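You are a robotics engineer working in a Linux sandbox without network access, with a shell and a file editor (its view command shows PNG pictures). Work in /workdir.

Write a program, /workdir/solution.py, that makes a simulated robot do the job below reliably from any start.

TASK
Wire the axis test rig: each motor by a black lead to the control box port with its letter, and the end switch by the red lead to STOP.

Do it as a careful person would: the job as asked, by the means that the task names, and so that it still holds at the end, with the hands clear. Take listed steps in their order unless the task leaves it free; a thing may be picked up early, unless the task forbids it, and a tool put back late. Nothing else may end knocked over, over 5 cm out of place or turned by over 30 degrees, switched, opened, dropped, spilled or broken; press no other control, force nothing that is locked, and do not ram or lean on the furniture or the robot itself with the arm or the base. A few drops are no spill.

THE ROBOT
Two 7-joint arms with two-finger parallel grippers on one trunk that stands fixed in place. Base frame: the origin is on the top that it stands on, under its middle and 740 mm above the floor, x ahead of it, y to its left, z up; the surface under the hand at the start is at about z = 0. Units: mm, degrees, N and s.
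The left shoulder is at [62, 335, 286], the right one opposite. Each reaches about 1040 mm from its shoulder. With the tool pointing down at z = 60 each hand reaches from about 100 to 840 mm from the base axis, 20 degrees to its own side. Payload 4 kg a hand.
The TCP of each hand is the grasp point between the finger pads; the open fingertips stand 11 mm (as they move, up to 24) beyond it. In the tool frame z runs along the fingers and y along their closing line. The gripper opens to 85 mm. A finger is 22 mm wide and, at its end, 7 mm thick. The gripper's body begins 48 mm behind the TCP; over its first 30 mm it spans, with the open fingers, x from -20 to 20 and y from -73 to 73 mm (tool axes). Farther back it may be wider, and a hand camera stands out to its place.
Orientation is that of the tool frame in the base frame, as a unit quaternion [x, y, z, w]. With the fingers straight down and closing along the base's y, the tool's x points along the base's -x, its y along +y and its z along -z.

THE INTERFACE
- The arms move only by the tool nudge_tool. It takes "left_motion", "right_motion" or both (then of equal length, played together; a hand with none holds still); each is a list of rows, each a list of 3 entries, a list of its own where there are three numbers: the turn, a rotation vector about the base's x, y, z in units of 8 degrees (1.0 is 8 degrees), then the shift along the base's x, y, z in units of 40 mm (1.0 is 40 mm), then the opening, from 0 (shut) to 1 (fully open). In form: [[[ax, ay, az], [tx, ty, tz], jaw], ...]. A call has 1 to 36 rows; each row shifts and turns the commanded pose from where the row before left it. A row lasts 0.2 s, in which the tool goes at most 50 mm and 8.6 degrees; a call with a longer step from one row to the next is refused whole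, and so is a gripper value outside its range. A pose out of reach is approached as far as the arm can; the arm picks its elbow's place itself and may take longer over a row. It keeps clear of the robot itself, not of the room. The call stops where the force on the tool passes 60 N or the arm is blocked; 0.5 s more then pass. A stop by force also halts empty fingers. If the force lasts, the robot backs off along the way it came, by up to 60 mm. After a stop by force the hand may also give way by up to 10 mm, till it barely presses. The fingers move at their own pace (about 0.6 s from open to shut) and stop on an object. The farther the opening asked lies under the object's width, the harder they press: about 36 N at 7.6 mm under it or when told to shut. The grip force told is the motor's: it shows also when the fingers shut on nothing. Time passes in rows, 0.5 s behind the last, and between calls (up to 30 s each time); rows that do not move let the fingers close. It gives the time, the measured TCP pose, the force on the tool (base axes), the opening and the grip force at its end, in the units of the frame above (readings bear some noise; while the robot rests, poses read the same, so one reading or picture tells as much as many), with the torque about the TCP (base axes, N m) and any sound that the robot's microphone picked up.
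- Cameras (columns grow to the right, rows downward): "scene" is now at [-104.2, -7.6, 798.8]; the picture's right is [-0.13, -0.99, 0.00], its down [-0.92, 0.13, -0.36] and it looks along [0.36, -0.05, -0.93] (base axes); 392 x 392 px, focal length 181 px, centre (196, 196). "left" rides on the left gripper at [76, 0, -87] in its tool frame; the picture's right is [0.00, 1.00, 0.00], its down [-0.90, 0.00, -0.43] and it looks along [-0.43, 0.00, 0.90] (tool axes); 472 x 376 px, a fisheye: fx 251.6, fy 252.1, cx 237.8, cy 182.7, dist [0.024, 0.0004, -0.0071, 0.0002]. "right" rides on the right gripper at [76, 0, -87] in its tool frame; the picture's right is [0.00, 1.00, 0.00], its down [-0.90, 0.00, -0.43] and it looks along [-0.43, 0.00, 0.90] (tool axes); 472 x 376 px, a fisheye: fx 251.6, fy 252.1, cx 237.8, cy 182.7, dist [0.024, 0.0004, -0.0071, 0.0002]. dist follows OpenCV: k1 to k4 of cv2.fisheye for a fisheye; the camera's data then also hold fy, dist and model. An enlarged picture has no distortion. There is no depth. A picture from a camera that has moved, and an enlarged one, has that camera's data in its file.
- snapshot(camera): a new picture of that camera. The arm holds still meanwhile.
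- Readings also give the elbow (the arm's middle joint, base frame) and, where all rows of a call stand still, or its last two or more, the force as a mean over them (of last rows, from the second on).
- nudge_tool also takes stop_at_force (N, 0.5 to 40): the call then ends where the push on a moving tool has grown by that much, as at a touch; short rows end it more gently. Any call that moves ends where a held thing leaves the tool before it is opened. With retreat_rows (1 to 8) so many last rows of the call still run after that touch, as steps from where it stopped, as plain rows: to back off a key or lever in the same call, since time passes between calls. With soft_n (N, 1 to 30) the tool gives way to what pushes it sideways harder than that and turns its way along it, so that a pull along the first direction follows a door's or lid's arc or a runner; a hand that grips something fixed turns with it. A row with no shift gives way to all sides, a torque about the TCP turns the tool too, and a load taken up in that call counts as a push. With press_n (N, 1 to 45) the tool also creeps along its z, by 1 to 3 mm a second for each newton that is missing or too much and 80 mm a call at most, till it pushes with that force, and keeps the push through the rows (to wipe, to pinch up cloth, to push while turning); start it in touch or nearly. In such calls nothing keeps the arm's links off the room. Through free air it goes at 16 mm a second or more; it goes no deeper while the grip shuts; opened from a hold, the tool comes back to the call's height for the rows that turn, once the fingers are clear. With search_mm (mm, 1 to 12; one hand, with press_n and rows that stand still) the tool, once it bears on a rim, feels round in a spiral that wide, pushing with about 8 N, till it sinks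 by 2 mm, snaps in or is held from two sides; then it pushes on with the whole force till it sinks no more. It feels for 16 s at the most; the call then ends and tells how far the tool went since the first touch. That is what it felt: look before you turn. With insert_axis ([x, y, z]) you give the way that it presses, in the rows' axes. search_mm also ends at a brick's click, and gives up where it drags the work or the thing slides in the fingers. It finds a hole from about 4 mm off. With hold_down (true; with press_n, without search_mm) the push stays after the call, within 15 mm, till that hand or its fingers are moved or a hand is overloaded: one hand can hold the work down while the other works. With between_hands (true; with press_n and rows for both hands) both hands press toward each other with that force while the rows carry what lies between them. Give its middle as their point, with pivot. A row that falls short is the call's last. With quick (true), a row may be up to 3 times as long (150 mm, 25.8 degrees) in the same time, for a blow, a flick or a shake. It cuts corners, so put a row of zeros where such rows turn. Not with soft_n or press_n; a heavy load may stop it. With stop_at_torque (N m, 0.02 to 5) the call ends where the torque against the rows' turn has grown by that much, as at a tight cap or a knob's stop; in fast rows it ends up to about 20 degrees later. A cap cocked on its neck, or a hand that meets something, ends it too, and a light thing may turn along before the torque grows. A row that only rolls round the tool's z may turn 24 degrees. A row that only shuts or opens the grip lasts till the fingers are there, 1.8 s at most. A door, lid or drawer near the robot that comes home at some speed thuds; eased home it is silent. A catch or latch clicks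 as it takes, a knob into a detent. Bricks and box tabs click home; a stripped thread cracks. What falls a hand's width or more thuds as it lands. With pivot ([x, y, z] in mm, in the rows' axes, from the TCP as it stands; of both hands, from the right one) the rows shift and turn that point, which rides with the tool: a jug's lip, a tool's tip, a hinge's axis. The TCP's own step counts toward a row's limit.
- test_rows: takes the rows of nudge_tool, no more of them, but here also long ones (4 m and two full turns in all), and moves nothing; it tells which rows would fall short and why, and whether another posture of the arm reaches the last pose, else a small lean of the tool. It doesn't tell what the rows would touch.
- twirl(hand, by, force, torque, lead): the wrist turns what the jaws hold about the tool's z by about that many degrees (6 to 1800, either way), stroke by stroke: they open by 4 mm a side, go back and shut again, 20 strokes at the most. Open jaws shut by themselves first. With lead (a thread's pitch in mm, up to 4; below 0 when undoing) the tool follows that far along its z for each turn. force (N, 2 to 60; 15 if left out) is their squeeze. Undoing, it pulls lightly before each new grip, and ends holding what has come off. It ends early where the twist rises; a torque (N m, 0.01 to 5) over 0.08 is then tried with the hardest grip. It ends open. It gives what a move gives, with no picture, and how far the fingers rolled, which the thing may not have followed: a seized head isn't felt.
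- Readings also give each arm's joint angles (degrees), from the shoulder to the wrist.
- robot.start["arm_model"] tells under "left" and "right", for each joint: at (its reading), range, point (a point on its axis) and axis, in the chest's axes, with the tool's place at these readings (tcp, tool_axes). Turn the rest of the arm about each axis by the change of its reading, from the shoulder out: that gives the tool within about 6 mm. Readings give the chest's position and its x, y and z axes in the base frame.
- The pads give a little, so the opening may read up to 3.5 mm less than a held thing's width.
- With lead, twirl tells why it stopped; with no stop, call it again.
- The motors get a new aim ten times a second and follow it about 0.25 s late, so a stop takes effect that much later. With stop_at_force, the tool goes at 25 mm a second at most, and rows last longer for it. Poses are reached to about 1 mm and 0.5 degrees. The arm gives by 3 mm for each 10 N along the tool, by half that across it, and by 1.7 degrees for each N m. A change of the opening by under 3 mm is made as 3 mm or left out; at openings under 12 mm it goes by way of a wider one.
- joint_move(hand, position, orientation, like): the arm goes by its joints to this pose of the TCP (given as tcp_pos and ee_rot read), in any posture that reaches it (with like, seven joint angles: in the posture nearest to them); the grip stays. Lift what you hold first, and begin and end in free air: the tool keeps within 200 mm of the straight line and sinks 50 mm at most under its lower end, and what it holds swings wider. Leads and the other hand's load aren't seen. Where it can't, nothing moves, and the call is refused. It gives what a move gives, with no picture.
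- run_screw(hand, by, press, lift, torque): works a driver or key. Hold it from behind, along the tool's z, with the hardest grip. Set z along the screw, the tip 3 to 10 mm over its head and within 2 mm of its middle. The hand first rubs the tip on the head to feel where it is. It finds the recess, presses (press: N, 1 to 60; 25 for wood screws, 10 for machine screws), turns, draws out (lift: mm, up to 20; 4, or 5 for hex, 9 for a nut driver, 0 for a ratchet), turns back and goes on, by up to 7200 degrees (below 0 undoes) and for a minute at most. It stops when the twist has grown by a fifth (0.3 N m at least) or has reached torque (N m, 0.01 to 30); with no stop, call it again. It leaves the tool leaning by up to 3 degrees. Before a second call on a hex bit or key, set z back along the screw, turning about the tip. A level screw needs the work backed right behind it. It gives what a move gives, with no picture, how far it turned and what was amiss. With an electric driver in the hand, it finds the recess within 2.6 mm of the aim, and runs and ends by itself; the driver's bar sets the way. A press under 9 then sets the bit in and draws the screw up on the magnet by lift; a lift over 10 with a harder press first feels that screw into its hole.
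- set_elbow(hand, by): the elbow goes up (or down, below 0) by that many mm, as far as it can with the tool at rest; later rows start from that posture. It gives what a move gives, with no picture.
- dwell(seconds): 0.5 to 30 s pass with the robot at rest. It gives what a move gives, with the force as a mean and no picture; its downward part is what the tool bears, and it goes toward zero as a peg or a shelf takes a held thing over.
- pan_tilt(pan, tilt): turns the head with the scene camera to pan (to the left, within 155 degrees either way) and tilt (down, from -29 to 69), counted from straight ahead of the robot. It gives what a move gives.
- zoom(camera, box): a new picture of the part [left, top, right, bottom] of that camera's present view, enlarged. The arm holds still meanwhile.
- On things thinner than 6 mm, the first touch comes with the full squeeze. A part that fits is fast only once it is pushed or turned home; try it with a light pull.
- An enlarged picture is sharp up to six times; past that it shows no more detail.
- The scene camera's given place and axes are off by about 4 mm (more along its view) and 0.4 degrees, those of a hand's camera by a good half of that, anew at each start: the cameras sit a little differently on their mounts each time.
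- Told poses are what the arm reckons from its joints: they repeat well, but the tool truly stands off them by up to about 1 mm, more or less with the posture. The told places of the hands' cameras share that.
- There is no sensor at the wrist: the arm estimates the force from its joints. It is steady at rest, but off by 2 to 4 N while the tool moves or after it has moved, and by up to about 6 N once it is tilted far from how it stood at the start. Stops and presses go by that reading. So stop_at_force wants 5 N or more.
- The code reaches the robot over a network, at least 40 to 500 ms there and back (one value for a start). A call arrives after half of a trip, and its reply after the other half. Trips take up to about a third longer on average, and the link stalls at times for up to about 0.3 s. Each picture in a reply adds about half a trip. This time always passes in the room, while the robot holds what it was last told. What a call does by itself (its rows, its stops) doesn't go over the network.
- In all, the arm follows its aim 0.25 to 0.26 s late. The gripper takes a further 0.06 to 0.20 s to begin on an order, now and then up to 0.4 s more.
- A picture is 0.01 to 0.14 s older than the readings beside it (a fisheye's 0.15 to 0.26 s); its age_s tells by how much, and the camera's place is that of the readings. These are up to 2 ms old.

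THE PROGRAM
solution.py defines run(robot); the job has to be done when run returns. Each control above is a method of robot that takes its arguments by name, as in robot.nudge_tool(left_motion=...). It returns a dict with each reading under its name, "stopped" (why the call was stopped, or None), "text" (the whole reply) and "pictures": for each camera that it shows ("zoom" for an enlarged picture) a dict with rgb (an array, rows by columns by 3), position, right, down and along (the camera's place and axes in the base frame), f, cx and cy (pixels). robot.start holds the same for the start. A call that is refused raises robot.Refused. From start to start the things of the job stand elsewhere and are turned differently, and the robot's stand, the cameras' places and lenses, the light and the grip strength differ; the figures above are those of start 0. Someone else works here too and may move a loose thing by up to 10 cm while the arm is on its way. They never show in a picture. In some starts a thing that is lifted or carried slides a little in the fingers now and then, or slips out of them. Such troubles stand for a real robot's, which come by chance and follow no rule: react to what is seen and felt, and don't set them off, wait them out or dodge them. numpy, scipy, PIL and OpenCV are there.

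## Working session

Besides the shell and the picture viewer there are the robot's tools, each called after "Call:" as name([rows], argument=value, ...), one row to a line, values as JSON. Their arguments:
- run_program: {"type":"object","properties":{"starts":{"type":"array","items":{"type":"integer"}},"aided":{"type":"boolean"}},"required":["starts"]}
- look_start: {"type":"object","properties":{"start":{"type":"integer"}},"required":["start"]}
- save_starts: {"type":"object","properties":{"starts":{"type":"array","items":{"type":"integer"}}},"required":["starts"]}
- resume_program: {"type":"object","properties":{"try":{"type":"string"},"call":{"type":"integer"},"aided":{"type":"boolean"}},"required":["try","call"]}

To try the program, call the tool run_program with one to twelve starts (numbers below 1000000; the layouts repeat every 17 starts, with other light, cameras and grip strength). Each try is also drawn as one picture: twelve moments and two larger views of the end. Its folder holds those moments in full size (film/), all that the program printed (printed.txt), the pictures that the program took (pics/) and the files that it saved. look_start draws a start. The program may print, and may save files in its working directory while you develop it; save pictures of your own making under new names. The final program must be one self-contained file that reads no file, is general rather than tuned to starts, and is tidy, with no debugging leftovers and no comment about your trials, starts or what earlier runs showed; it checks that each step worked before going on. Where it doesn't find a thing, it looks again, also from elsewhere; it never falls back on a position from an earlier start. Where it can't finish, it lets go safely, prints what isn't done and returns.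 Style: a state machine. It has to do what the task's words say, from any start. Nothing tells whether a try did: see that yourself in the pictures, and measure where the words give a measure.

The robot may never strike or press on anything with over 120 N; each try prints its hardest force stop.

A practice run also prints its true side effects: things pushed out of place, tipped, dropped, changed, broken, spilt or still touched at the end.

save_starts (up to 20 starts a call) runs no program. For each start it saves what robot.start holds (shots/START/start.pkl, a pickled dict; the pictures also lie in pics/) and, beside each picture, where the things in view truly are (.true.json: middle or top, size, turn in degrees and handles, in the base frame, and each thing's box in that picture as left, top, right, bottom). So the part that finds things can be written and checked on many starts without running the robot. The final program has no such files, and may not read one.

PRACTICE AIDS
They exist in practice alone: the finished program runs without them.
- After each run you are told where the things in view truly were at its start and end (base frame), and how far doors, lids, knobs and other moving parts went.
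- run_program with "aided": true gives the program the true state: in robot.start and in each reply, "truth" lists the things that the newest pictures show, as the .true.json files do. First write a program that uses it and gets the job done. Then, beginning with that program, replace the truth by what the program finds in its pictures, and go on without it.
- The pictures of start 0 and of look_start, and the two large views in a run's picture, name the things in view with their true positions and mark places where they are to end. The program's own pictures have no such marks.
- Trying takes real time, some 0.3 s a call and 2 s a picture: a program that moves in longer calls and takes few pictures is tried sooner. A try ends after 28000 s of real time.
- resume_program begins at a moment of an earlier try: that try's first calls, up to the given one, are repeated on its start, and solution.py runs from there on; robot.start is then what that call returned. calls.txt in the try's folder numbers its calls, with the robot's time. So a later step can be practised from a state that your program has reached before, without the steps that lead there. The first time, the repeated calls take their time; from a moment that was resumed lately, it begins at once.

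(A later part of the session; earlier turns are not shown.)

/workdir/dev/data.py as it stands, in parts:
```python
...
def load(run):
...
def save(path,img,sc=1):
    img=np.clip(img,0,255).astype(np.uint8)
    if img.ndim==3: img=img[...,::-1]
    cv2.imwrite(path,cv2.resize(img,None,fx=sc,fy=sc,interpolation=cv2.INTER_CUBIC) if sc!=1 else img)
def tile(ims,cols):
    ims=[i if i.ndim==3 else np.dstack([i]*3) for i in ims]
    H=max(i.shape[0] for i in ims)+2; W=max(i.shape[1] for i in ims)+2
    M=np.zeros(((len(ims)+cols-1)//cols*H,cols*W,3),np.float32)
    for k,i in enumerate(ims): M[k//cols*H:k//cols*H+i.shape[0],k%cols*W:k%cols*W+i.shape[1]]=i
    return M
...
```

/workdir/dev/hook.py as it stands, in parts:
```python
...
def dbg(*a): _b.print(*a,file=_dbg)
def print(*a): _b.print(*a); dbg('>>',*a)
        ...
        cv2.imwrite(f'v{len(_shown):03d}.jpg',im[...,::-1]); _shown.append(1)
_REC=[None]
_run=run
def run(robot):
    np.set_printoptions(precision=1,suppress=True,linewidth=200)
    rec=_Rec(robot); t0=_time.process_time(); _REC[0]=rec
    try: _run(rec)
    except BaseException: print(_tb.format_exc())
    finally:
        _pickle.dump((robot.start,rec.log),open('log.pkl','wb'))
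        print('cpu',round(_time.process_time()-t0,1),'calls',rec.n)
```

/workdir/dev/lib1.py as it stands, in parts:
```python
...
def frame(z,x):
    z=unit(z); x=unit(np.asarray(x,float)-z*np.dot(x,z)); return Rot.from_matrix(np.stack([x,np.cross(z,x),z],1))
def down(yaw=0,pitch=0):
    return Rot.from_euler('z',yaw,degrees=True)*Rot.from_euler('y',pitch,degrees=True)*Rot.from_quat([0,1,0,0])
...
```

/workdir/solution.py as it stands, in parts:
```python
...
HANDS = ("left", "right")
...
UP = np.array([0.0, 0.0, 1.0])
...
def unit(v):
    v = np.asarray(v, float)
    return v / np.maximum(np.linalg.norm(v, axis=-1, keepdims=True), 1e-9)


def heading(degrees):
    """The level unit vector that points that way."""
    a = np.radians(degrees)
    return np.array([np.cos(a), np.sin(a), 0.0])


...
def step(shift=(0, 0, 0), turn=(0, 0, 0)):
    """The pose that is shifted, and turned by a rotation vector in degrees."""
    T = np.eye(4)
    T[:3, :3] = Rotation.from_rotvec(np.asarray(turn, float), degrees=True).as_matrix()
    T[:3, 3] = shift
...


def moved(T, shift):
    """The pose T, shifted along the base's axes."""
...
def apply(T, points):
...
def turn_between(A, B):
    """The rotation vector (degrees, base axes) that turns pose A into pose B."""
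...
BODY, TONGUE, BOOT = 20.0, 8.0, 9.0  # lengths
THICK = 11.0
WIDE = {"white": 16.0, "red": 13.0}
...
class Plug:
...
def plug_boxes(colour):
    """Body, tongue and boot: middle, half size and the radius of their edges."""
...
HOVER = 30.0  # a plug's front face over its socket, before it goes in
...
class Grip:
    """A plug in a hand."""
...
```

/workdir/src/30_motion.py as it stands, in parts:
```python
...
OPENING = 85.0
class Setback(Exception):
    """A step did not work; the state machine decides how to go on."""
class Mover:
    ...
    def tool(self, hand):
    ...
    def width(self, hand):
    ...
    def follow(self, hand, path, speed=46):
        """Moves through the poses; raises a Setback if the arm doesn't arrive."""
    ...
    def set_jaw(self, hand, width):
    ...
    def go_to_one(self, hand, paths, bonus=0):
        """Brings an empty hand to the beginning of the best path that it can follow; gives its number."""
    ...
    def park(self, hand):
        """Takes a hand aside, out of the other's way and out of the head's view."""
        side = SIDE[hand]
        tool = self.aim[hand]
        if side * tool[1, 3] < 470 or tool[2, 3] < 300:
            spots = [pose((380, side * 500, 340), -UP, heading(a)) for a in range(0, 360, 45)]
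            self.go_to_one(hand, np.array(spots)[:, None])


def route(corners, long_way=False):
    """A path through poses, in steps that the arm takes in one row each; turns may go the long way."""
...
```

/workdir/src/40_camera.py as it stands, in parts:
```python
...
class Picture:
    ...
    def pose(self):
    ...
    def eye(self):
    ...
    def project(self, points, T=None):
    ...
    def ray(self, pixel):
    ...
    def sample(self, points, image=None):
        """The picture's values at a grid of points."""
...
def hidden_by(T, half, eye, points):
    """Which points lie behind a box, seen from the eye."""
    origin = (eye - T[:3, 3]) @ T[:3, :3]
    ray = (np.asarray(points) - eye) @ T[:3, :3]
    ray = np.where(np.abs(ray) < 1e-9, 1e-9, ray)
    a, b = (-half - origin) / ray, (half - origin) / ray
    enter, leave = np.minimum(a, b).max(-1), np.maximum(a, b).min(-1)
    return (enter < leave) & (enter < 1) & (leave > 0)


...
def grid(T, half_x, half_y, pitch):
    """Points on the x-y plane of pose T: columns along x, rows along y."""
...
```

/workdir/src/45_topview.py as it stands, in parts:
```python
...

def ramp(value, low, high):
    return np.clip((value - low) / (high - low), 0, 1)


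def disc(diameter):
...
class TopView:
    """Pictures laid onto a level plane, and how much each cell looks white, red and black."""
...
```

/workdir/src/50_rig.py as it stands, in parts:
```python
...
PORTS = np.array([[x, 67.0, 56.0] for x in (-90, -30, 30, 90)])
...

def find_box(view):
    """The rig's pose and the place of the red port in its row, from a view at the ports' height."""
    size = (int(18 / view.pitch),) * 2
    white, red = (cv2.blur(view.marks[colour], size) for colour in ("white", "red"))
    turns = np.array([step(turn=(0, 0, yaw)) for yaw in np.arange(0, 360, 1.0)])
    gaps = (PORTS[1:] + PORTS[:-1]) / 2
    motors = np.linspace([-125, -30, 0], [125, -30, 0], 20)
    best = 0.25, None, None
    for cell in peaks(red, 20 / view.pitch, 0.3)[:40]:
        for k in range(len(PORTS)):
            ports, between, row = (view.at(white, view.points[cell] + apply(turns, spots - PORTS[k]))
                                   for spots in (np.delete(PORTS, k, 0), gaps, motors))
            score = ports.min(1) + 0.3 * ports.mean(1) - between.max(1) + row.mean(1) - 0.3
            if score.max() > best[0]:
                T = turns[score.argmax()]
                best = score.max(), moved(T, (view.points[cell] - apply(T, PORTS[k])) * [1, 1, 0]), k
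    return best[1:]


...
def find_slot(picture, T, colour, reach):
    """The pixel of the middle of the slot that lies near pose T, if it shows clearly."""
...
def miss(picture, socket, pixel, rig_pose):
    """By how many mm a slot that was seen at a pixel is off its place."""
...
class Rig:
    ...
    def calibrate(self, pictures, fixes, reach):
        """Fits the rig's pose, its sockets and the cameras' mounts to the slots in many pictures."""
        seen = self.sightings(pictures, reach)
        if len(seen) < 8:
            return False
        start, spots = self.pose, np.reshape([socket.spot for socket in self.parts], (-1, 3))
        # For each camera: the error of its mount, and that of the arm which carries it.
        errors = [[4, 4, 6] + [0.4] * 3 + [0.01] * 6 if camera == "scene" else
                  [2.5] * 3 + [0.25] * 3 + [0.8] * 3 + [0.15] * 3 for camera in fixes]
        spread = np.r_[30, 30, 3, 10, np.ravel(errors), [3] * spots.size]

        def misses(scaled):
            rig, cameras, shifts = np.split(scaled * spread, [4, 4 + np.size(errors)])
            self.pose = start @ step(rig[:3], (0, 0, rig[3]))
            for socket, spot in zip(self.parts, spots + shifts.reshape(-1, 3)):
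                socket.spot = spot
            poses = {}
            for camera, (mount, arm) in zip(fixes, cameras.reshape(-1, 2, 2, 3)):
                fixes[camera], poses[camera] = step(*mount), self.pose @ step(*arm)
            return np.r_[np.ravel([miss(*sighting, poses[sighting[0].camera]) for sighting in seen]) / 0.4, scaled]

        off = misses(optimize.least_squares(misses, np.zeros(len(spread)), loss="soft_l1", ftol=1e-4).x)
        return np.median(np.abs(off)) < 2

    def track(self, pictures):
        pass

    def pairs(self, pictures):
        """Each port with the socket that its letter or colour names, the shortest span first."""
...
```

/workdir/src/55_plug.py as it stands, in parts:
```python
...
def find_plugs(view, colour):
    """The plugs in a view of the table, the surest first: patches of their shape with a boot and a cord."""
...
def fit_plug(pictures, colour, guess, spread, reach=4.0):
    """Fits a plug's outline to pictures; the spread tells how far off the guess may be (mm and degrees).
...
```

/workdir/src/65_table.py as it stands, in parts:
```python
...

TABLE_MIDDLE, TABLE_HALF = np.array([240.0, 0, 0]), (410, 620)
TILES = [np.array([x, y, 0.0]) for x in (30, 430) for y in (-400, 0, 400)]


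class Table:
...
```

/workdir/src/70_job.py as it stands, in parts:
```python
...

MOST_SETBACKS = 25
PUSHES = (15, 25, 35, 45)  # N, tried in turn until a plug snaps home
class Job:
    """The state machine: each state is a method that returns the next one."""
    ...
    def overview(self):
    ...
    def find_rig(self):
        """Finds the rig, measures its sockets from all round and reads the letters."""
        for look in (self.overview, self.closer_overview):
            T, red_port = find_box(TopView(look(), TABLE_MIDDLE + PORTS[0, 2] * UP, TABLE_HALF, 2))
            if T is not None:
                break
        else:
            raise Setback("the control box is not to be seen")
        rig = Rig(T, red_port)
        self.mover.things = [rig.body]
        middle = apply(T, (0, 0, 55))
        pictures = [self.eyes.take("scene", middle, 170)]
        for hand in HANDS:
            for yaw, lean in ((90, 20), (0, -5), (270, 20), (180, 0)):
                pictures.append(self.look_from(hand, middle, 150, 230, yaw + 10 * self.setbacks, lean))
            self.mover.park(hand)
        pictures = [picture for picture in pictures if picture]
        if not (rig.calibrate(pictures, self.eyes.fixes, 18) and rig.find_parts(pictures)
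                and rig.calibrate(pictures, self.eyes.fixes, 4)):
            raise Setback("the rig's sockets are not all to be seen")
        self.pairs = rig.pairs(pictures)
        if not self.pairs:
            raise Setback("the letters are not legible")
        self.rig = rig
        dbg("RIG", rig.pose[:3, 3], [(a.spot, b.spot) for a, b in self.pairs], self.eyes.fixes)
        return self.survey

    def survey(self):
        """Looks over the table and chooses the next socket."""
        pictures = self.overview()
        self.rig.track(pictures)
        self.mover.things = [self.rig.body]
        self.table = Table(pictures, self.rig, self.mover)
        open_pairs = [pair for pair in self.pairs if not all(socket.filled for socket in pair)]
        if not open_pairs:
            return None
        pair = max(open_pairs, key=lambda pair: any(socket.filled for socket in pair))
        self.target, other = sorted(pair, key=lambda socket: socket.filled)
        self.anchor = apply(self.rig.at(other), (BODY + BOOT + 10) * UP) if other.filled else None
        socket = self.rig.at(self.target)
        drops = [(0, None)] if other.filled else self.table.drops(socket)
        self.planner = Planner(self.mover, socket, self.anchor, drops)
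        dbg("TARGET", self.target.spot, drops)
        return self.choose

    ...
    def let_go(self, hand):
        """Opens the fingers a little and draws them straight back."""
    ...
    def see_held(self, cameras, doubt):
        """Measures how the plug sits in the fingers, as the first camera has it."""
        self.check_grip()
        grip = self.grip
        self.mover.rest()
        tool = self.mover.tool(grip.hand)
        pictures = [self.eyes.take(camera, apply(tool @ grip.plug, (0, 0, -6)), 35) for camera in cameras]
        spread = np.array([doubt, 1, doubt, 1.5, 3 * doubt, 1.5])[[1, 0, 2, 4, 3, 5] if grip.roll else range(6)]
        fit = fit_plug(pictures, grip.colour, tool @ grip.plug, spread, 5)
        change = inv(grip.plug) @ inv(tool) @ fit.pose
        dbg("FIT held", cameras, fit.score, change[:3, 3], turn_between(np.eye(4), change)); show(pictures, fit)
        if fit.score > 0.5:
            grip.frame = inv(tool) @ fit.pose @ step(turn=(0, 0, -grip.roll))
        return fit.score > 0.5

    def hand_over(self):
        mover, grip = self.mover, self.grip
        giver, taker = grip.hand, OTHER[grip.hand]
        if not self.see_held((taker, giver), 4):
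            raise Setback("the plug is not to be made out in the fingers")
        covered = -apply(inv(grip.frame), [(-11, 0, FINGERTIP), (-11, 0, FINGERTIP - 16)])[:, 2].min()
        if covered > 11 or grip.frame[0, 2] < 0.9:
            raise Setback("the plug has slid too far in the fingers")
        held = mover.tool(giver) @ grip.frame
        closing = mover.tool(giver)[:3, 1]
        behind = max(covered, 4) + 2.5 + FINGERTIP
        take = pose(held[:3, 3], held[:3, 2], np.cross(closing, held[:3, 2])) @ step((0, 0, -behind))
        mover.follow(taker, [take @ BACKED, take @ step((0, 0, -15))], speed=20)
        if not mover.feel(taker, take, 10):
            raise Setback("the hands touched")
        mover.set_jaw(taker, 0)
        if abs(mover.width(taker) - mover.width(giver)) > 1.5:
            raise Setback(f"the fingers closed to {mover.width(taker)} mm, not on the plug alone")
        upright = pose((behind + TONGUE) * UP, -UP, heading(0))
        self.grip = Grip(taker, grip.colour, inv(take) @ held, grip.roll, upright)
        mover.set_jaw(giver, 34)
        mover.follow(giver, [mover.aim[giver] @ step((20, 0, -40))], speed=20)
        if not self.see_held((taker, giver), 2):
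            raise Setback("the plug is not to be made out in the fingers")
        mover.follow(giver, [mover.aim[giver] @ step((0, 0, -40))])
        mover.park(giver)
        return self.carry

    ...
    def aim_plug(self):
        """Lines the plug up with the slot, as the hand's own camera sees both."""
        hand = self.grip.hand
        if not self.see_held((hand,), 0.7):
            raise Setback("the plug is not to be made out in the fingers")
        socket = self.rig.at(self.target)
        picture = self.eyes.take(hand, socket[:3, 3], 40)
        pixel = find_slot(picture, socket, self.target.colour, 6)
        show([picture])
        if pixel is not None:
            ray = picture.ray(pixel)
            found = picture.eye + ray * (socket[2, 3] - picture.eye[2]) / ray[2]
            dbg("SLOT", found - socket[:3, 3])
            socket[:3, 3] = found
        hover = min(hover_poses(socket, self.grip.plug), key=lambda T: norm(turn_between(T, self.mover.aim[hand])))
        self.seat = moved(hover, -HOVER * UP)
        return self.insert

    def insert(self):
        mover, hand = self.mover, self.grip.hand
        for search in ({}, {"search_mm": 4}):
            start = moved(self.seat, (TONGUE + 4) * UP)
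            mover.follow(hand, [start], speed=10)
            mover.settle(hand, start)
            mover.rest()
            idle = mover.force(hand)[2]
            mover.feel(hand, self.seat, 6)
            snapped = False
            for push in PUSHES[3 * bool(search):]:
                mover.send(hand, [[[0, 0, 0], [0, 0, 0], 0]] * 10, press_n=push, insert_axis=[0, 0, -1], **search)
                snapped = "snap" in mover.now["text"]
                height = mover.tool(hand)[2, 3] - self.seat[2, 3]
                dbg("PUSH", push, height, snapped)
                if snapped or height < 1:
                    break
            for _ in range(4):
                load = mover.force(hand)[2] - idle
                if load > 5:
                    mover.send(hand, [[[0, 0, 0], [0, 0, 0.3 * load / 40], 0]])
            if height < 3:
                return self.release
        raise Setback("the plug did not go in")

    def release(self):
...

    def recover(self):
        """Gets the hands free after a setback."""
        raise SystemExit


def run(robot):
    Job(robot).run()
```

View /workdir/dev/a.png

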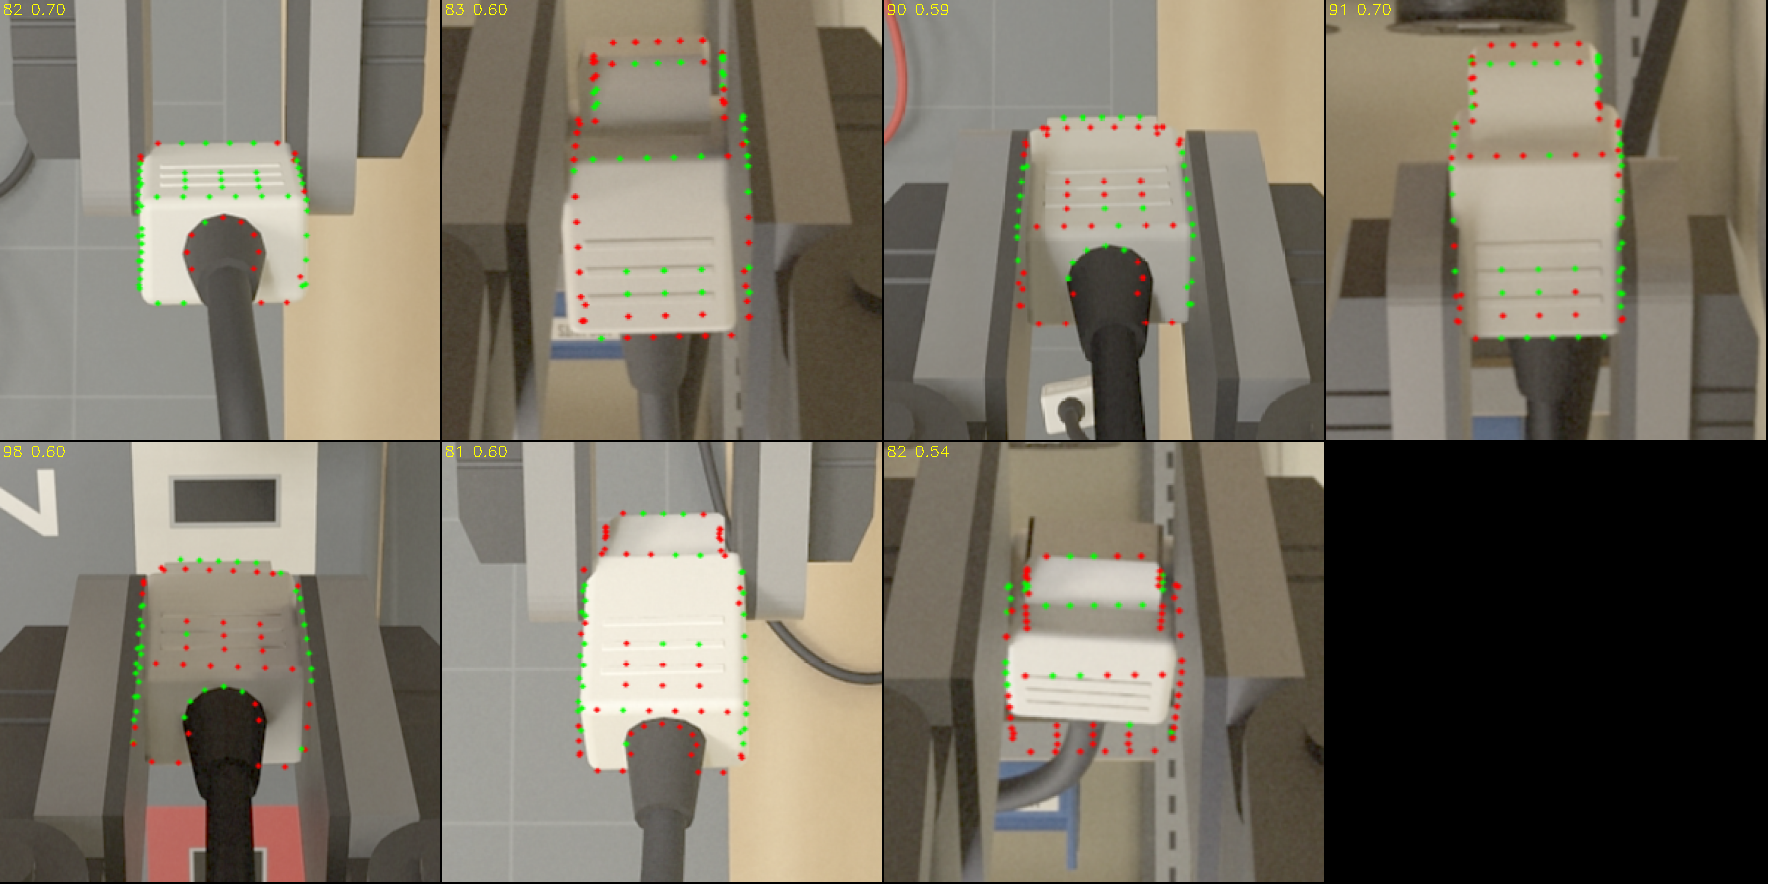

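```bash
cd /workdir; cat > dev/t7.py <<'E'
exec(open('/workdir/dev/data.py').read())
ims=[]
for run,n in (('014_start4',70),('014_start7',69)):
    start,pics,fixes=load(run)
    p=[p for p in pics if p.n==n][0]
    v=TopView([p],p.eye+p.ray(p.middle*0+236)*(p.eye[2]-6)/-p.ray(p.middle*0+236)[2],(40,40),0.8)
    f=find_plugs(v,'white')[0]
    f=fit_plug([p],'white',f.pose,(0.5,3,3,10,10,10),5); print(f.score)
    for x in (5.5,0):
        T=f.pose@pose((x,0,-12),(1,0,0),(0,0,1))
        im=p.sample(grid(T,24,10,0.05)); 
        for z in range(-35,11,5): im[:15,int((z+36)/0.05)]=(255,255,0)
        for y in range(-8,9,2): im[int((y+10)/0.05),:15]=(255,255,0)
        ims.append(np.sqrt(im/255)*255)
save('dev/a.png',tile(ims,2))
E
python dev/t7.py
```

```text
0.922077922077922
0.9736842105263158
```

View /workdir/dev/a.png

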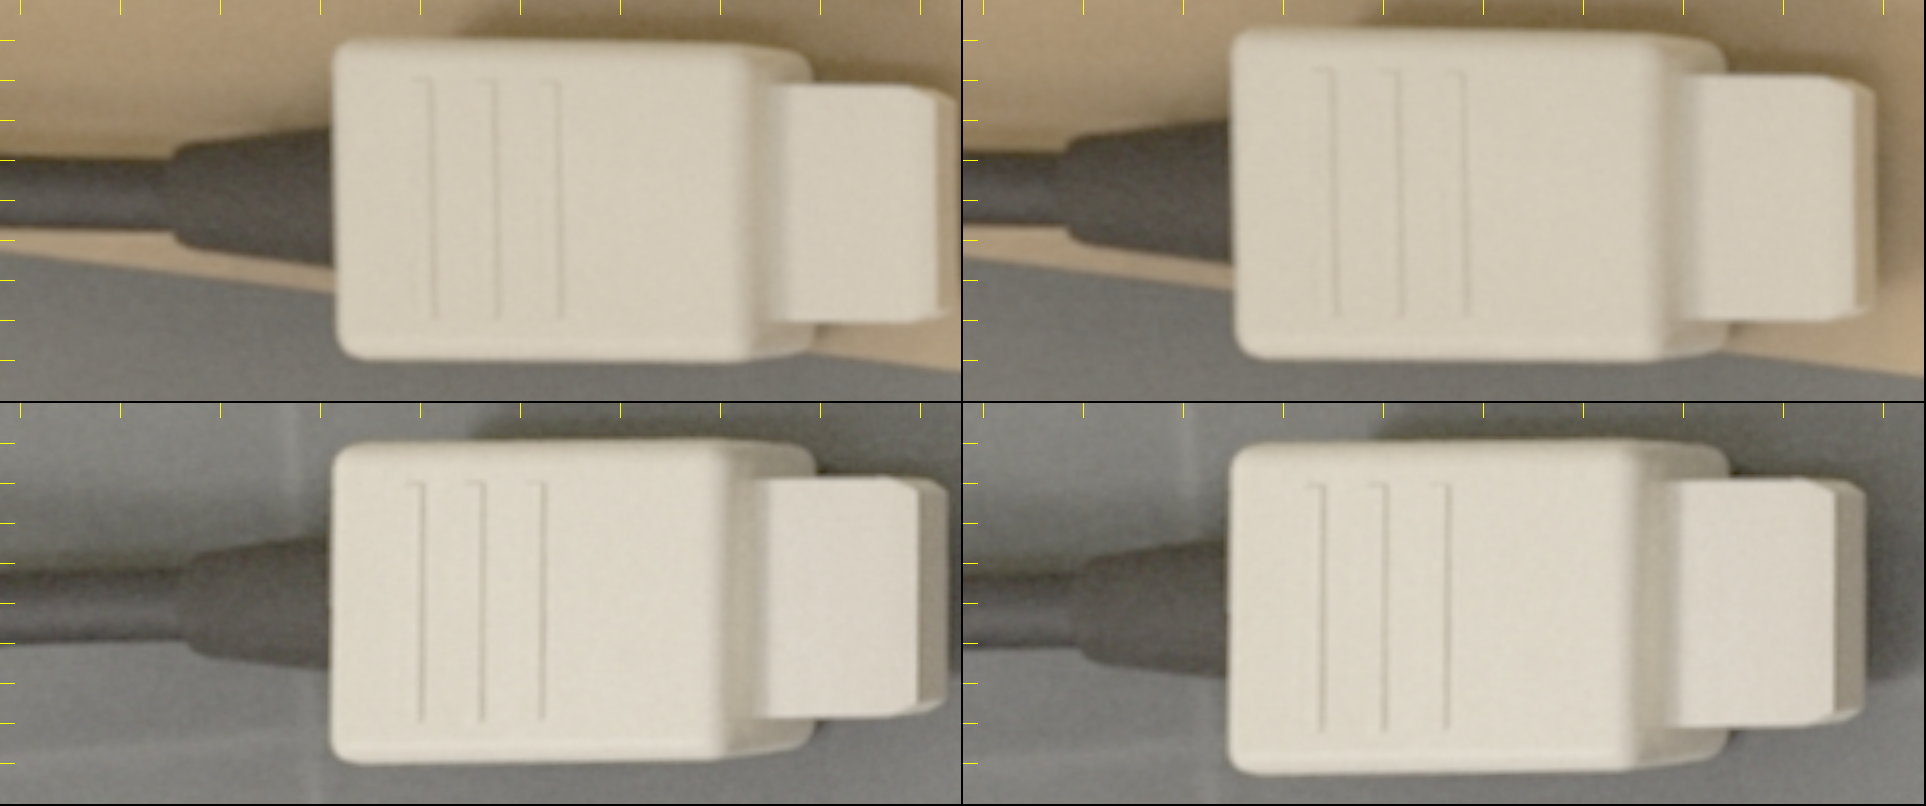

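```bash
cd /workdir; cat > src/57_held.py <<'E'


# ---------------------------------------------------------------- a plug in the fingers

RIBS = (-10, -13, -16)  # along the body's wide faces
BOOT_RADIUS = 3.8


def plug_lines(colour):
    """Points along a plug's edges and ribs: place, direction, way out, the edge's radius and a weight."""
    lines = []
    for middle, half, radius in plug_boxes(colour)[:2]:
        for axis, corner in itertools.product(range(3), itertools.product((-1, 1), repeat=2)):
            along, out = np.eye(3)[axis], np.insert(corner, axis, 0)
            if middle[2] > 0 and out[2] < 0:
                continue
            for share in np.linspace(-1, 1, int(half[axis] / 2) + 2):
                lines.append([*middle + out * (half - radius) + share * along * (half - 1.8), *along, *out, radius, 1])
    for side, z, y in itertools.product((-1, 1), RIBS, (-3.5, 0, 3.5)):
        lines.append([side * THICK / 2, y, z, 0, 1, 0, side, 0, 0, 0, 0.7])
    for x, y, _ in map(heading, range(0, 360, 30)):
        lines.append([BOOT_RADIUS * x, BOOT_RADIUS * y, -BODY, -y, x, 0, x, y, -1, 0, 1.5])
    return np.split(np.array(lines), [3, 6, 9, 10], 1)


def edge_map(picture, distance):
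    """How clearly an edge runs through each pixel, whatever its contrast: the xx, xy and yy parts."""
    mm = picture.f / distance
    logs = cv2.GaussianBlur(np.log(picture.rgb + 15), (0, 0), 0.22 * mm)
    dy, dx = np.gradient(logs * mm, axis=(0, 1))
    edges = np.stack([(dx * dx).mean(-1), (dx * dy).mean(-1), (dy * dy).mean(-1)], -1)
    edges /= cv2.dilate(edges[..., 0] + edges[..., 2], disc(2.4 * mm))[..., None] + 0.06 ** 2
    return np.float32(cv2.GaussianBlur(edges, (0, 0), 0.25 * mm) + cv2.GaussianBlur(edges, (0, 0), 0.8 * mm))


def likeness(picture, edges, colour, lines, poses):
    """How well a picture shows a plug at each of many poses."""
    spots, along, out, radius, weight = lines
    eye = apply(inv(poses), picture.eye[None])
    normal = unit(np.cross(along, spots - eye))
    points = spots + radius * normal * np.clip((normal * out).sum(-1, keepdims=True), -1, 1)
    skin = spots + (radius + 0.15) * out
    hidden = np.any([hidden_by(step(m), h - r / 4 - (r == 0) * np.array([.7, .7, 0]), eye, skin)
                     for m, h, r in plug_boxes(colour)], axis=0)
    world = apply(poses, points)
    way = unit(picture.project(apply(poses, points + along)) - picture.project(world))
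    xx, xy, yy = np.moveaxis(picture.sample(world, edges), -1, 0)
    u, v = way[..., 0], way[..., 1]
    found = 1.3 * (xx * v * v - 2 * xy * u * v + yy * u * u) - 0.3 * (xx + yy)
    w = weight[:, 0] * ~hidden * norm(np.cross(along, unit(spots - eye)), axis=-1)
    edge = ((found - 0.15) * w).sum(1) / (0.5 * w.sum(1) + 0.25 * weight.sum())
    side = WIDE[colour] / 2 - 1.2
    body = np.array([[x, y, z] for x in (-3, 3) for y in (-side, side) for z in (-2, -8, -13, -18)]
                    + [[0, y, z] for y in (-3, 3) for z in (3, 6)])
    boot = np.array([[0, y, z] for y in (-1, 1) for z in (-26, -28)])
    light = np.log(picture.sample(apply(poses, np.r_[body, boot]))[..., 0] + 8)
    contrast = ramp(light[:, :len(body)] - np.median(light[:, len(body):], axis=1, keepdims=True), 0.1, 0.6).mean(1)
    return 0.75 * edge + 0.4 * contrast


def fit_held(pictures, colour, guess, spread):
    lines = plug_lines(colour)
    maps = [edge_map(picture, norm(picture.eye - guess[:3, 3])) for picture in pictures]
    spread = np.r_[spread, [1.5] * 3 * (len(pictures) - 1)]

    def poses(scaled):
        change = scaled.T * spread
        T = np.tile(np.eye(4), (len(change), 1, 1))
        T[:, :3, :3] = Rotation.from_rotvec(change[:, 3:6], degrees=True).as_matrix()
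        T[:, :3, 3] = change[:, :3]
        each = np.repeat((guess @ T)[None], len(pictures), 0)
        each[1:, :, :3, 3] += np.swapaxes(change[:, 6:].reshape(len(change), -1, 3), 0, 1)
        return each

    def scores(scaled):
        return np.array([likeness(p, e, colour, lines, T) for p, e, T in zip(pictures, maps, poses(scaled))])

    best = optimize.differential_evolution(
        lambda s: 0.03 * (s ** 2).sum(0) - scores(s).mean(0), [(-1, 1)] * len(spread), popsize=300 // len(spread),
        maxiter=70, tol=0.003, vectorized=True, updating="deferred", polish=False, seed=0, x0=np.zeros(len(spread)),
        recombination=0.9, strategy="currenttobest1bin", mutation=(0.4, 0.9)).x[:, None]
    return Plug(colour, poses(best)[0, 0], scores(best).mean())
E
python - <<'E'
import re
def sub(f,a,b,n=1):
    s=open(f).read(); assert s.count(a)>=1,(f,a); open(f,'w').write(s.replace(a,b) if n==0 else s.replace(a,b,n))
sub('src/40_camera.py','''    enter, leave = np.minimum(a, b).max(-1), np.maximum(a, b).min(-1)
''','''    enter = np.maximum.reduce(list(np.moveaxis(np.minimum(a, b), -1, 0)))
    leave = np.minimum.reduce(list(np.moveaxis(np.maximum(a, b), -1, 0)))
''')
sub('src/50_rig.py','''    def track(self, pictures):
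        pass

''','''    def stands_at(self, T):
        return norm((T - self.pose)[:2, 3]) < 9 and norm(turn_between(T, self.pose)) < 3.5

''')
sub('src/50_rig.py','''            return np.r_[np.ravel([miss(*sighting, poses[sighting[0].camera]) for sighting in seen]) / 0.4, scaled]
''','''            off = [miss(*sighting, poses.get(sighting[0].camera, self.pose)) for sighting in seen]
            return np.r_[np.ravel(off) / 0.4, scaled]
''')
sub('src/50_rig.py','''        if len(seen) < 8:
''','''        if len(seen) < (8 if fixes else 3):
''')
sub('src/50_rig.py','''def find_box(view):
    """The rig's pose and the place of the red port in its row, from a view at the ports' height."""
''','''def find_box(pictures):
    """The rig's pose and the place of the red port in its row, from pictures of the whole table."""
    view = TopView(pictures, TABLE_MIDDLE + PORTS[0, 2] * UP, TABLE_HALF, 2)
''')
sub('src/65_table.py','''TABLE_MIDDLE, TABLE_HALF = np.array([240.0, 0, 0]), (410, 620)
''','')
sub('src/45_topview.py','''def ramp(''','''TABLE_MIDDLE, TABLE_HALF = np.array([240.0, 0, 0]), (410, 620)


def ramp(''')
sub('src/30_motion.py','''            self.go_to_one(hand, np.array(spots)[:, None])
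''','''            self.go_to_one(hand, np.array(spots)[:, None])
        if self.jaw[hand] < 1:
            self.set_jaw(hand, OPENING)
''')
f='src/70_job.py'
sub(f,'''            T, red_port = find_box(TopView(look(), TABLE_MIDDLE + PORTS[0, 2] * UP, TABLE_HALF, 2))
''','''            T, red_port = find_box(look())
''')
sub(f,'''        pictures = [picture for picture in pictures if picture]
        if not (rig''','''        pictures = [picture for picture in pictures if picture]
        if self.rig:
            self.rig.pose = T
            self.rig.calibrate(pictures, {}, 12)
            return self.look_over
        if not (rig''')
sub(f,'''        pictures = self.overview()
        self.rig.track(pictures)
        self.mover.things = [self.rig.body]
''','''        pictures = self.overview()
        T, _ = find_box(pictures)
        dbg("BOX", T is not None and ((T - self.rig.pose)[:2, 3], turn_between(T, self.rig.pose)[2]))
        if T is not None and not self.rig.stands_at(T):
            return self.find_rig
        return self.look_over(pictures)

    def look_over(self, pictures=None):
        pictures = pictures or self.overview()
        self.mover.things = [self.rig.body]
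''')
sub(f,'''        spread = np.array([doubt, 1, doubt, 1.5, 3 * doubt, 1.5])[[1, 0, 2, 4, 3, 5] if grip.roll else range(6)]
        fit = fit_plug(pictures, grip.colour, tool @ grip.plug, spread, 5)
''','''        spread = np.array([doubt, 2, doubt, 3, 5 * doubt, 3])[[1, 0, 2, 4, 3, 5] if grip.roll else range(6)]
        fit = fit_held(pictures, grip.colour, tool @ grip.plug, spread)
''')
sub(f,'''        if fit.score > 0.5:
            grip.frame''','''        if fit.score > 0.45:
            grip.frame''')
sub(f,'return fit.score > 0.5','return fit.score > 0.45')
sub(f,'self.see_held((taker, giver), 4)','self.see_held((taker, giver), 8)')
sub(f,'self.see_held((taker, giver), 2)','self.see_held((taker, giver), 3)')
sub(f,'self.see_held((hand,), 0.7)','self.see_held((hand,), 1)')
sub(f,'covered > 11 or grip.frame[0, 2] < 0.9','covered > 11.5 or not -0.6 < grip.frame[2, 2] < 0.25')
sub(f,'''            if height < 3:
''','''            mover.aim[hand] = mover.tool(hand)
            if height < 3:
''')
sub(f,'''        raise Setback("the plug did not go in")
''','''        mover.follow(hand, [moved(self.seat, HOVER * UP)], speed=10)
        raise Setback("the plug did not go in")
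''')
sub(f,'find_slot(picture, socket, self.target.colour, 6)','find_slot(picture, socket, self.target.colour, 11)')
sub(f,'''        upright = pose((behind + TONGUE) * UP, -UP, heading(0))
        self.grip = Grip(taker, grip.colour, inv(take) @ held, grip.roll, upright)
''','''        aslant = pose((0, 0, 0), heading(0) - 0.9 * UP, UP)
        resting = moved(aslant, UP * (4 - apply(aslant, (0, 0, behind + TONGUE))[2]))
        self.grip = Grip(taker, grip.colour, inv(take) @ held, grip.roll, resting)
''')
s=open(f).read()
s=s[:s.index('    def recover(self):')]+'''    def recover(self):
        """Gets the hands free after a setback; a plug that is still held is laid down."""
        mover = self.mover
        if self.grip and mover.width(self.grip.hand) < THICK - 3:
            self.grip = None
        grip = self.grip
        for hand in HANDS:
            if mover.jaw[hand] < 1 and not (grip and grip.hand == hand):
                self.let_go(hand)
                self.grip = grip
                mover.park(hand)
        if grip:
            return self.lay_down
        if self.setbacks > MOST_SETBACKS:
            return None
        return self.survey if self.rig else self.find_rig


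def run(robot):
    Job(robot).run()
'''
s=s.replace('MOST_SETBACKS = 25','MOST_SETBACKS = 5')
open(f,'w').write(s)
sub('dev/hook.py','''_REC=[None]
''','''_REC=[None]
_fits=[]
def _spy(name):
    fn=globals()[name]
    def call(*a):
        r=fn(*a)
        ps=[dict(camera=p.camera,rgb=p.rgb.astype(np.uint8),pose=p.pose,f=p.f,middle=p.middle,fingers=p.fingers) for p in a[0]]
        _fits.append((name,_REC[0].n,ps,[x if not isinstance(x,list) else [(q.colour,q.pose,q.score) for q in x] for x in a[1:]],(r.colour,r.pose,r.score),_REC[0].truth))
        return r
    globals()[name]=call
for _n in ('fit_held','measure_plug'): _spy(_n)
''')
sub('dev/hook.py',"        _pickle.dump((robot.start,rec.log),open('log.pkl','wb'))\n","        _pickle.dump((robot.start,rec.log),open('log.pkl','wb')); _pickle.dump(_fits,open('fits.pkl','wb'))\n")
E
cat > dev/build.sh <<'E'
#!/bin/bash
cd /workdir; cat src/*.py dev/hook.py > solution.py; python -c "import solution" && rm -f debug.txt
E
chmod +x dev/build.sh; dev/build.sh; df -h /workdir | tail -1; du -sh runs
```

```text
/dev/vda        252G  1.8G   80G   3% /
375M	runs
```

Call:
run_program(starts=[4,7,3,5,10,13], aided=true)

```text
start 4: the program ran to its end; ended at 327 s after 190 calls; force stops 0; side effects: none; picture: runs/015_start4/film.png
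truly, at the start (base frame, mm): black motor lead middle [435.0, 142.0, 8.0]; motor plug middle [416.0, 237.0, 6.0], turned 46.0 degrees; motor plug middle [456.0, 237.0, 6.0], turned 23.0 degrees; black motor lead middle [518.0, 123.0, 5.0]; motor plug middle [512.0, 220.0, 6.0], turned 37.0 degrees; motor plug middle [552.0, 215.0, 6.0], turned 41.0 degrees; black motor lead middle [-4.0, -225.0, 10.0]; motor plug middle [79.0, -215.0, 6.0], turned 67.0 degrees; motor plug middle [87.0, -255.0, 6.0], turned -13.0 degrees; red switch lead middle [403.0, 58.0, 9.0]; switch plug middle [355.0, 144.0, 6.0], turned -173.0 degrees; switch plug middle [394.0, 155.0, 6.0], turned 110.0 degrees; axis test rig middle [180.0, 6.0, 34.0], turned -93.0 degrees; orange t-shirt middle [245.0, -443.0, 30.0], its own corners (two of the hem, then the upper outer ends) [[266.0, -366.0, 2.0], [216.0, -432.0, 5.0], [159.0, -431.0, 1.0], [334.0, -388.0, 1.0]], the middle of its top edge [220.0, -541.0, 9.0], 18% lying open
truly, at the end (base frame, mm): black motor lead middle [435.0, 142.0, 8.0]; motor plug middle [416.0, 237.0, 6.0], turned 46.0 degrees; motor plug middle [456.0, 237.0, 6.0], turned 23.0 degrees; black motor lead middle [216.0, 20.0, 97.0]; motor plug middle [166.0, -32.0, 82.0], turned 84.0 degrees; motor plug middle [246.0, -27.0, 67.0], turned -93.0 degrees; black motor lead middle [-4.0, -225.0, 10.0]; motor plug middle [79.0, -215.0, 6.0], turned 67.0 degrees; motor plug middle [87.0, -255.0, 6.0], turned -13.0 degrees; red switch lead middle [403.0, 58.0, 9.0]; switch plug middle [355.0, 144.0, 6.0], turned -173.0 degrees; switch plug middle [394.0, 155.0, 6.0], turned 110.0 degrees; orange t-shirt middle [245.0, -443.0, 30.0], its own corners (two of the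 hem, then the upper outer ends) [[266.0, -366.0, 2.0], [216.0, -432.0, 5.0], [159.0, -431.0, 1.0], [334.0, -388.0, 1.0]], the middle of its top edge [220.0, -541.0, 9.0], 18% lying open; folded orange t-shirt middle [100.0, -663.0, 31.0], turned -89.0 degrees
release: the left arm did not arrive (out of reach)
recover: the left arm did not arrive (out of reach)
recover: the left arm did not arrive (out of reach)
recover: the left arm did not arrive (out of reach)
recover: the left arm did not arrive (out of reach)
recover: the left arm did not arrive (out of reach)
recover: the left arm did not arrive (out of reach)
recover: the left arm did not arrive (out of reach)
Not done: 6 plugs are not in their sockets.
cpu 27.6 calls 190

start 7: the program ran to its end; ended at 756 s after 512 calls; force stops 0; side effects: none; picture: runs/015_start7/film.png
truly, at the start (base frame, mm): black motor lead middle [450.0, 257.0, 15.0]; motor plug middle [441.0, 325.0, 6.0], turned -158.0 degrees; motor plug middle [481.0, 328.0, 6.0], turned -60.0 degrees; black motor lead middle [573.0, 120.0, 4.0]; motor plug middle [514.0, 197.0, 6.0], turned 72.0 degrees; motor plug middle [549.0, 216.0, 6.0], turned 80.0 degrees; black motor lead middle [0.0, -119.0, 12.0]; motor plug middle [77.0, -162.0, 6.0], turned 16.0 degrees; motor plug middle [54.0, -196.0, 6.0], turned -90.0 degrees; red switch lead middle [363.0, 201.0, 10.0]; switch plug middle [303.0, 266.0, 6.0], turned -72.0 degrees; switch plug middle [341.0, 279.0, 6.0], turned 110.0 degrees; axis test rig middle [178.0, 52.0, 34.0], turned -83.0 degrees
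truly, at the end (base frame, mm): black motor lead middle [395.0, 51.0, 24.0]; motor plug middle [398.0, 19.0, 6.0], turned -74.0 degrees; motor plug middle [398.0, 14.0, 19.0], turned 76.0 degrees; black motor lead middle [233.0, -34.0, 81.0]; motor plug middle [165.0, 14.0, 79.0], turned -83.0 degrees; motor plug middle [291.0, 55.0, 11.0], turned -103.0 degrees; black motor lead middle [275.0, 162.0, 80.0]; motor plug middle [242.0, 91.0, 67.0], turned 97.0 degrees; motor plug middle [360.0, 161.0, 17.0], turned -100.0 degrees; red switch lead middle [360.0, 199.0, 8.0]; switch plug middle [303.0, 266.0, 6.0], turned 18.0 degrees; switch plug middle [341.0, 278.0, 6.0], turned 108.0 degrees; axis test rig middle [178.0, 52.0, 34.0], turned -83.0 degrees; orange t-shirt middle [245.0, -393.0, 30.0], its own corners (two of the hem, then the upper outer ends) [[266.0, -316.0, 2.0], [216.0, -382.0, 5.0], [159.0, -381.0, 1.0], [334.0, -338.0, 1.0]], the middle of its top edge [220.0, -492.0, 9.0], 18% lying open; folded orange t-shirt middle [100.0, -613.0, 31.0], turned -89.0 degrees; folded orange t-shirt middle [105.0, -607.0, 10.0], turned -91.0 degrees
pick_up: the fingers came down on something
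hand_over: the fingers closed to 23.7 mm, not on the plug alone
measure: the plug is not where it was seen
measure: the plug is not where it was seen
measure: the plug is not where it was seen
measure: the plug is not where it was seen
Not done: 5 plugs are not in their sockets.
cpu 77.0 calls 512

start 3: the program ran to its end; ended at 742 s after 536 calls; force stops 0; side effects: none; picture: runs/015_start3/film.png
truly, at the start (base frame, mm): black motor lead middle [466.0, -12.0, 5.0]; motor plug middle [424.0, 77.0, 6.0], turned 172.0 degrees; motor plug middle [463.0, 85.0, 6.0], turned 143.0 degrees; black motor lead middle [503.0, 7.0, 11.0]; motor plug middle [504.0, 106.0, 6.0], turned 124.0 degrees; motor plug middle [542.0, 95.0, 6.0], turned 117.0 degrees; black motor lead middle [6.0, -234.0, 5.0]; motor plug middle [84.0, -201.0, 6.0], turned 80.0 degrees; motor plug middle [101.0, -237.0, 6.0], turned 6.0 degrees; red switch lead middle [347.0, 47.0, 16.0]; switch plug middle [344.0, 131.0, 6.0], turned 177.0 degrees; switch plug middle [384.0, 127.0, 6.0], turned -5.0 degrees; axis test rig middle [196.0, 37.0, 34.0], turned -85.0 degrees
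truly, at the end (base frame, mm): black motor lead middle [224.0, -38.0, 93.0]; motor plug middle [267.0, 14.0, 67.0], turned -86.0 degrees; motor plug middle [180.0, -1.0, 81.0], turned -85.0 degrees; black motor lead middle [186.0, 76.0, 80.0]; motor plug middle [262.0, 74.0, 67.0], turned -84.0 degrees; motor plug middle [169.0, 143.0, 79.0], turned -83.0 degrees; black motor lead middle [6.0, -234.0, 5.0]; motor plug middle [84.0, -201.0, 6.0], turned 80.0 degrees; motor plug middle [101.0, -237.0, 6.0], turned 6.0 degrees; red switch lead middle [274.0, 18.0, 80.0]; switch plug middle [344.0, 8.0, 12.0], turned 107.0 degrees; switch plug middle [273.0, -45.0, 67.0], turned 95.0 degrees; axis test rig middle [197.0, 37.0, 34.0], turned -85.0 degrees; yellow towel middle [247.0, 506.0, 19.0], its own corners [[304.0, 453.0, 1.0], [344.0, 527.0, 1.0], [125.0, 539.0, 1.0], [177.0, 376.0, 1.0]], 27% lying open; orange terminal plug middle [312.0, 666.0, 18.0], turned -90.0 degrees; memory stick middle [268.0, 666.0, 28.0], turned -90.0 degrees
pick_up: the fingers closed to 19.2 mm, not on the plug alone
pick_up: the fingers closed to 19.2 mm, not on the plug alone
pick_up: the fingers closed to 18.7 mm, not on the plug alone
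pick_up: the fingers closed to 18.5 mm, not on the plug alone
measure: the plug is not where it was seen
measure: the plug is not where it was seen
Not done: 3 plugs are not in their sockets.
cpu 88.1 calls 536

start 5: the program ran to its end; ended at 281 s after 191 calls; force stops 0; side effects: rig lead x is still touched; picture: runs/015_start5/film.png
truly, at the start (base frame, mm): black motor lead middle [437.0, 81.0, 12.0]; motor plug middle [420.0, 176.0, 6.0], turned 41.0 degrees; motor plug middle [460.0, 176.0, 6.0], turned 15.0 degrees; black motor lead middle [577.0, 97.0, 16.0]; motor plug middle [512.0, 170.0, 6.0], turned -142.0 degrees; motor plug middle [548.0, 188.0, 6.0], turned 150.0 degrees; black motor lead middle [20.0, -217.0, 7.0]; motor plug middle [97.0, -171.0, 6.0], turned 86.0 degrees; motor plug middle [115.0, -208.0, 6.0], turned 1.0 degrees; red switch lead middle [396.0, 142.0, 4.0]; switch plug middle [347.0, 227.0, 6.0], turned -167.0 degrees; switch plug middle [385.0, 240.0, 6.0], turned 178.0 degrees; axis test rig middle [189.0, 51.0, 34.0], turned -80.0 degrees; orange t-shirt middle [245.0, -493.0, 30.0], its own corners (two of the hem, then the upper outer ends) [[266.0, -416.0, 2.0], [216.0, -482.0, 5.0], [159.0, -481.0, 1.0], [334.0, -438.0, 1.0]], the middle of its top edge [220.0, -591.0, 9.0], 18% lying open
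truly, at the end (base frame, mm): black motor lead middle [244.0, 32.0, 534.0]; motor plug middle [202.0, 29.0, 440.0], turned -98.0 degrees; motor plug middle [286.0, 21.0, 433.0], turned -97.0 degrees; black motor lead middle [577.0, 97.0, 16.0]; motor plug middle [512.0, 170.0, 6.0], turned -142.0 degrees; motor plug middle [548.0, 188.0, 6.0], turned 150.0 degrees; black motor lead middle [20.0, -217.0, 7.0]; motor plug middle [97.0, -171.0, 6.0], turned 86.0 degrees; motor plug middle [115.0, -208.0, 6.0], turned 1.0 degrees; red switch lead middle [396.0, 142.0, 4.0]; switch plug middle [347.0, 227.0, 6.0], turned -167.0 degrees; switch plug middle [385.0, 240.0, 6.0], turned 177.0 degrees; axis test rig middle [225.0, 41.0, 383.0], turned -98.0 degrees; orange t-shirt middle [245.0, -493.0, 30.0], its own corners (two of the hem, then the upper outer ends) [[266.0, -416.0, 2.0], [216.0, -482.0, 5.0], [159.0, -481.0, 1.0], [334.0, -438.0, 1.0]], the middle of its top edge [220.0, -591.0, 9.0], 18% lying open
release: the left arm did not arrive (out of reach)
recover: the left arm did not arrive (out of reach)
recover: the left arm did not arrive (out of reach)
recover: the left arm did not arrive (out of reach)
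recover: the left arm did not arrive (out of reach)
recover: the left arm did not arrive (out of reach)
recover: the left arm did not arrive (out of reach)
recover: the left arm did not arrive (out of reach)
Not done: 6 plugs are not in their sockets.
cpu 25.0 calls 191

start 10: the program ran to its end; ended at 824 s after 468 calls; force stops 0; side effects: rig lead stop a is still touched; picture: runs/015_start10/film.png
truly, at the start (base frame, mm): black motor lead middle [385.0, 130.0, 6.0]; motor plug middle [370.0, 226.0, 6.0], turned 68.0 degrees; motor plug middle [410.0, 226.0, 6.0], turned 46.0 degrees; black motor lead middle [437.0, 176.0, 5.0]; motor plug middle [443.0, 274.0, 6.0], turned -10.0 degrees; motor plug middle [481.0, 263.0, 6.0], turned 51.0 degrees; black motor lead middle [42.0, -194.0, 8.0]; motor plug middle [131.0, -210.0, 6.0], turned 49.0 degrees; motor plug middle [121.0, -249.0, 6.0], turned -34.0 degrees; red switch lead middle [321.0, 157.0, 5.0]; switch plug middle [288.0, 248.0, 6.0], turned 50.0 degrees; switch plug middle [327.0, 255.0, 6.0], turned 50.0 degrees; axis test rig middle [172.0, 19.0, 34.0], turned -87.0 degrees; orange t-shirt middle [195.0, -443.0, 30.0], its own corners (two of the hem, then the upper outer ends) [[216.0, -366.0, 2.0], [166.0, -432.0, 5.0], [109.0, -431.0, 1.0], [284.0, -388.0, 1.0]], the middle of its top edge [170.0, -541.0, 9.0], 18% lying open
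truly, at the end (base frame, mm): black motor lead middle [110.0, 94.0, 123.0]; motor plug middle [158.0, 104.0, 72.0], turned -164.0 degrees; motor plug middle [149.0, 126.0, 79.0], turned -85.0 degrees; black motor lead middle [198.0, 35.0, 119.0]; motor plug middle [157.0, -17.0, 82.0], turned 92.0 degrees; motor plug middle [241.0, -7.0, 68.0], turned 94.0 degrees; black motor lead middle [42.0, -194.0, 8.0]; motor plug middle [131.0, -210.0, 6.0], turned 49.0 degrees; motor plug middle [121.0, -249.0, 6.0], turned -34.0 degrees; red switch lead middle [276.0, -87.0, 181.0]; switch plug middle [375.0, -69.0, 216.0], turned -91.0 degrees; switch plug middle [245.0, -67.0, 67.0], turned -87.0 degrees; axis test rig middle [172.0, 19.0, 34.0], turned -87.0 degrees
pick_up: the fingers closed to 19.2 mm, not on the plug alone
hand_over: the left arm did not arrive (out of reach)
recover: the left arm did not arrive (out of reach)
recover: the left arm did not arrive (out of reach)
recover: the left arm did not arrive (out of reach)
recover: the left arm did not arrive (out of reach)
recover: the left arm did not arrive (out of reach)
recover: the left arm did not arrive (out of reach)
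Not done: 3 plugs are not in their sockets.
cpu 71.4 calls 468

start 13: the program ran to its end; ended at 335 s after 190 calls; force stops 0; side effects: none; picture: runs/015_start13/film.png
truly, at the start (base frame, mm): black motor lead middle [443.0, 181.0, 14.0]; motor plug middle [420.0, 276.0, 6.0], turned -177.0 degrees; motor plug middle [460.0, 276.0, 6.0], turned 131.0 degrees; black motor lead middle [475.0, 126.0, 9.0]; motor plug middle [490.0, 215.0, 6.0], turned 139.0 degrees; motor plug middle [529.0, 206.0, 6.0], turned 51.0 degrees; black motor lead middle [95.0, -185.0, 12.0]; motor plug middle [161.0, -126.0, 6.0], turned 166.0 degrees; motor plug middle [185.0, -159.0, 6.0], turned -29.0 degrees; red switch lead middle [308.0, 272.0, 12.0]; switch plug middle [338.0, 353.0, 6.0], turned 157.0 degrees; switch plug middle [375.0, 338.0, 6.0], turned 40.0 degrees; axis test rig middle [202.0, 81.0, 34.0], turned -77.0 degrees; orange t-shirt middle [245.0, -393.0, 30.0], its own corners (two of the hem, then the upper outer ends) [[266.0, -316.0, 2.0], [216.0, -382.0, 5.0], [159.0, -381.0, 1.0], [334.0, -338.0, 1.0]], the middle of its top edge [220.0, -491.0, 9.0], 18% lying open
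truly, at the end (base frame, mm): black motor lead middle [252.0, 14.0, 77.0]; motor plug middle [275.0, 68.0, 67.0], turned -79.0 degrees; motor plug middle [211.0, 37.0, 73.0], turned 40.0 degrees; black motor lead middle [475.0, 126.0, 9.0]; motor plug middle [490.0, 215.0, 6.0], turned 139.0 degrees; motor plug middle [529.0, 206.0, 6.0], turned 51.0 degrees; black motor lead middle [95.0, -185.0, 12.0]; motor plug middle [161.0, -126.0, 6.0], turned 166.0 degrees; motor plug middle [185.0, -159.0, 6.0], turned -29.0 degrees; red switch lead middle [308.0, 272.0, 12.0]; switch plug middle [338.0, 353.0, 6.0], turned 157.0 degrees; switch plug middle [375.0, 338.0, 6.0], turned 40.0 degrees; orange t-shirt middle [245.0, -393.0, 30.0], its own corners (two of the hem, then the upper outer ends) [[266.0, -316.0, 2.0], [216.0, -382.0, 5.0], [159.0, -381.0, 1.0], [334.0, -338.0, 1.0]], the middle of its top edge [220.0, -491.0, 9.0], 18% lying open; folded orange t-shirt middle [100.0, -613.0, 31.0], turned -89.0 degrees; folded orange t-shirt middle [105.0, -606.0, 10.0], turned -91.0 degrees
release: the left arm did not arrive (out of reach)
recover: the left arm did not arrive (out of reach)
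recover: the left arm did not arrive (out of reach)
recover: the left arm did not arrive (out of reach)
recover: the left arm did not arrive (out of reach)
recover: the left arm did not arrive (out of reach)
recover: the left arm did not arrive (out of reach)
recover: the left arm did not arrive (out of reach)
Not done: 6 plugs are not in their sockets.
cpu 28.7 calls 190
```

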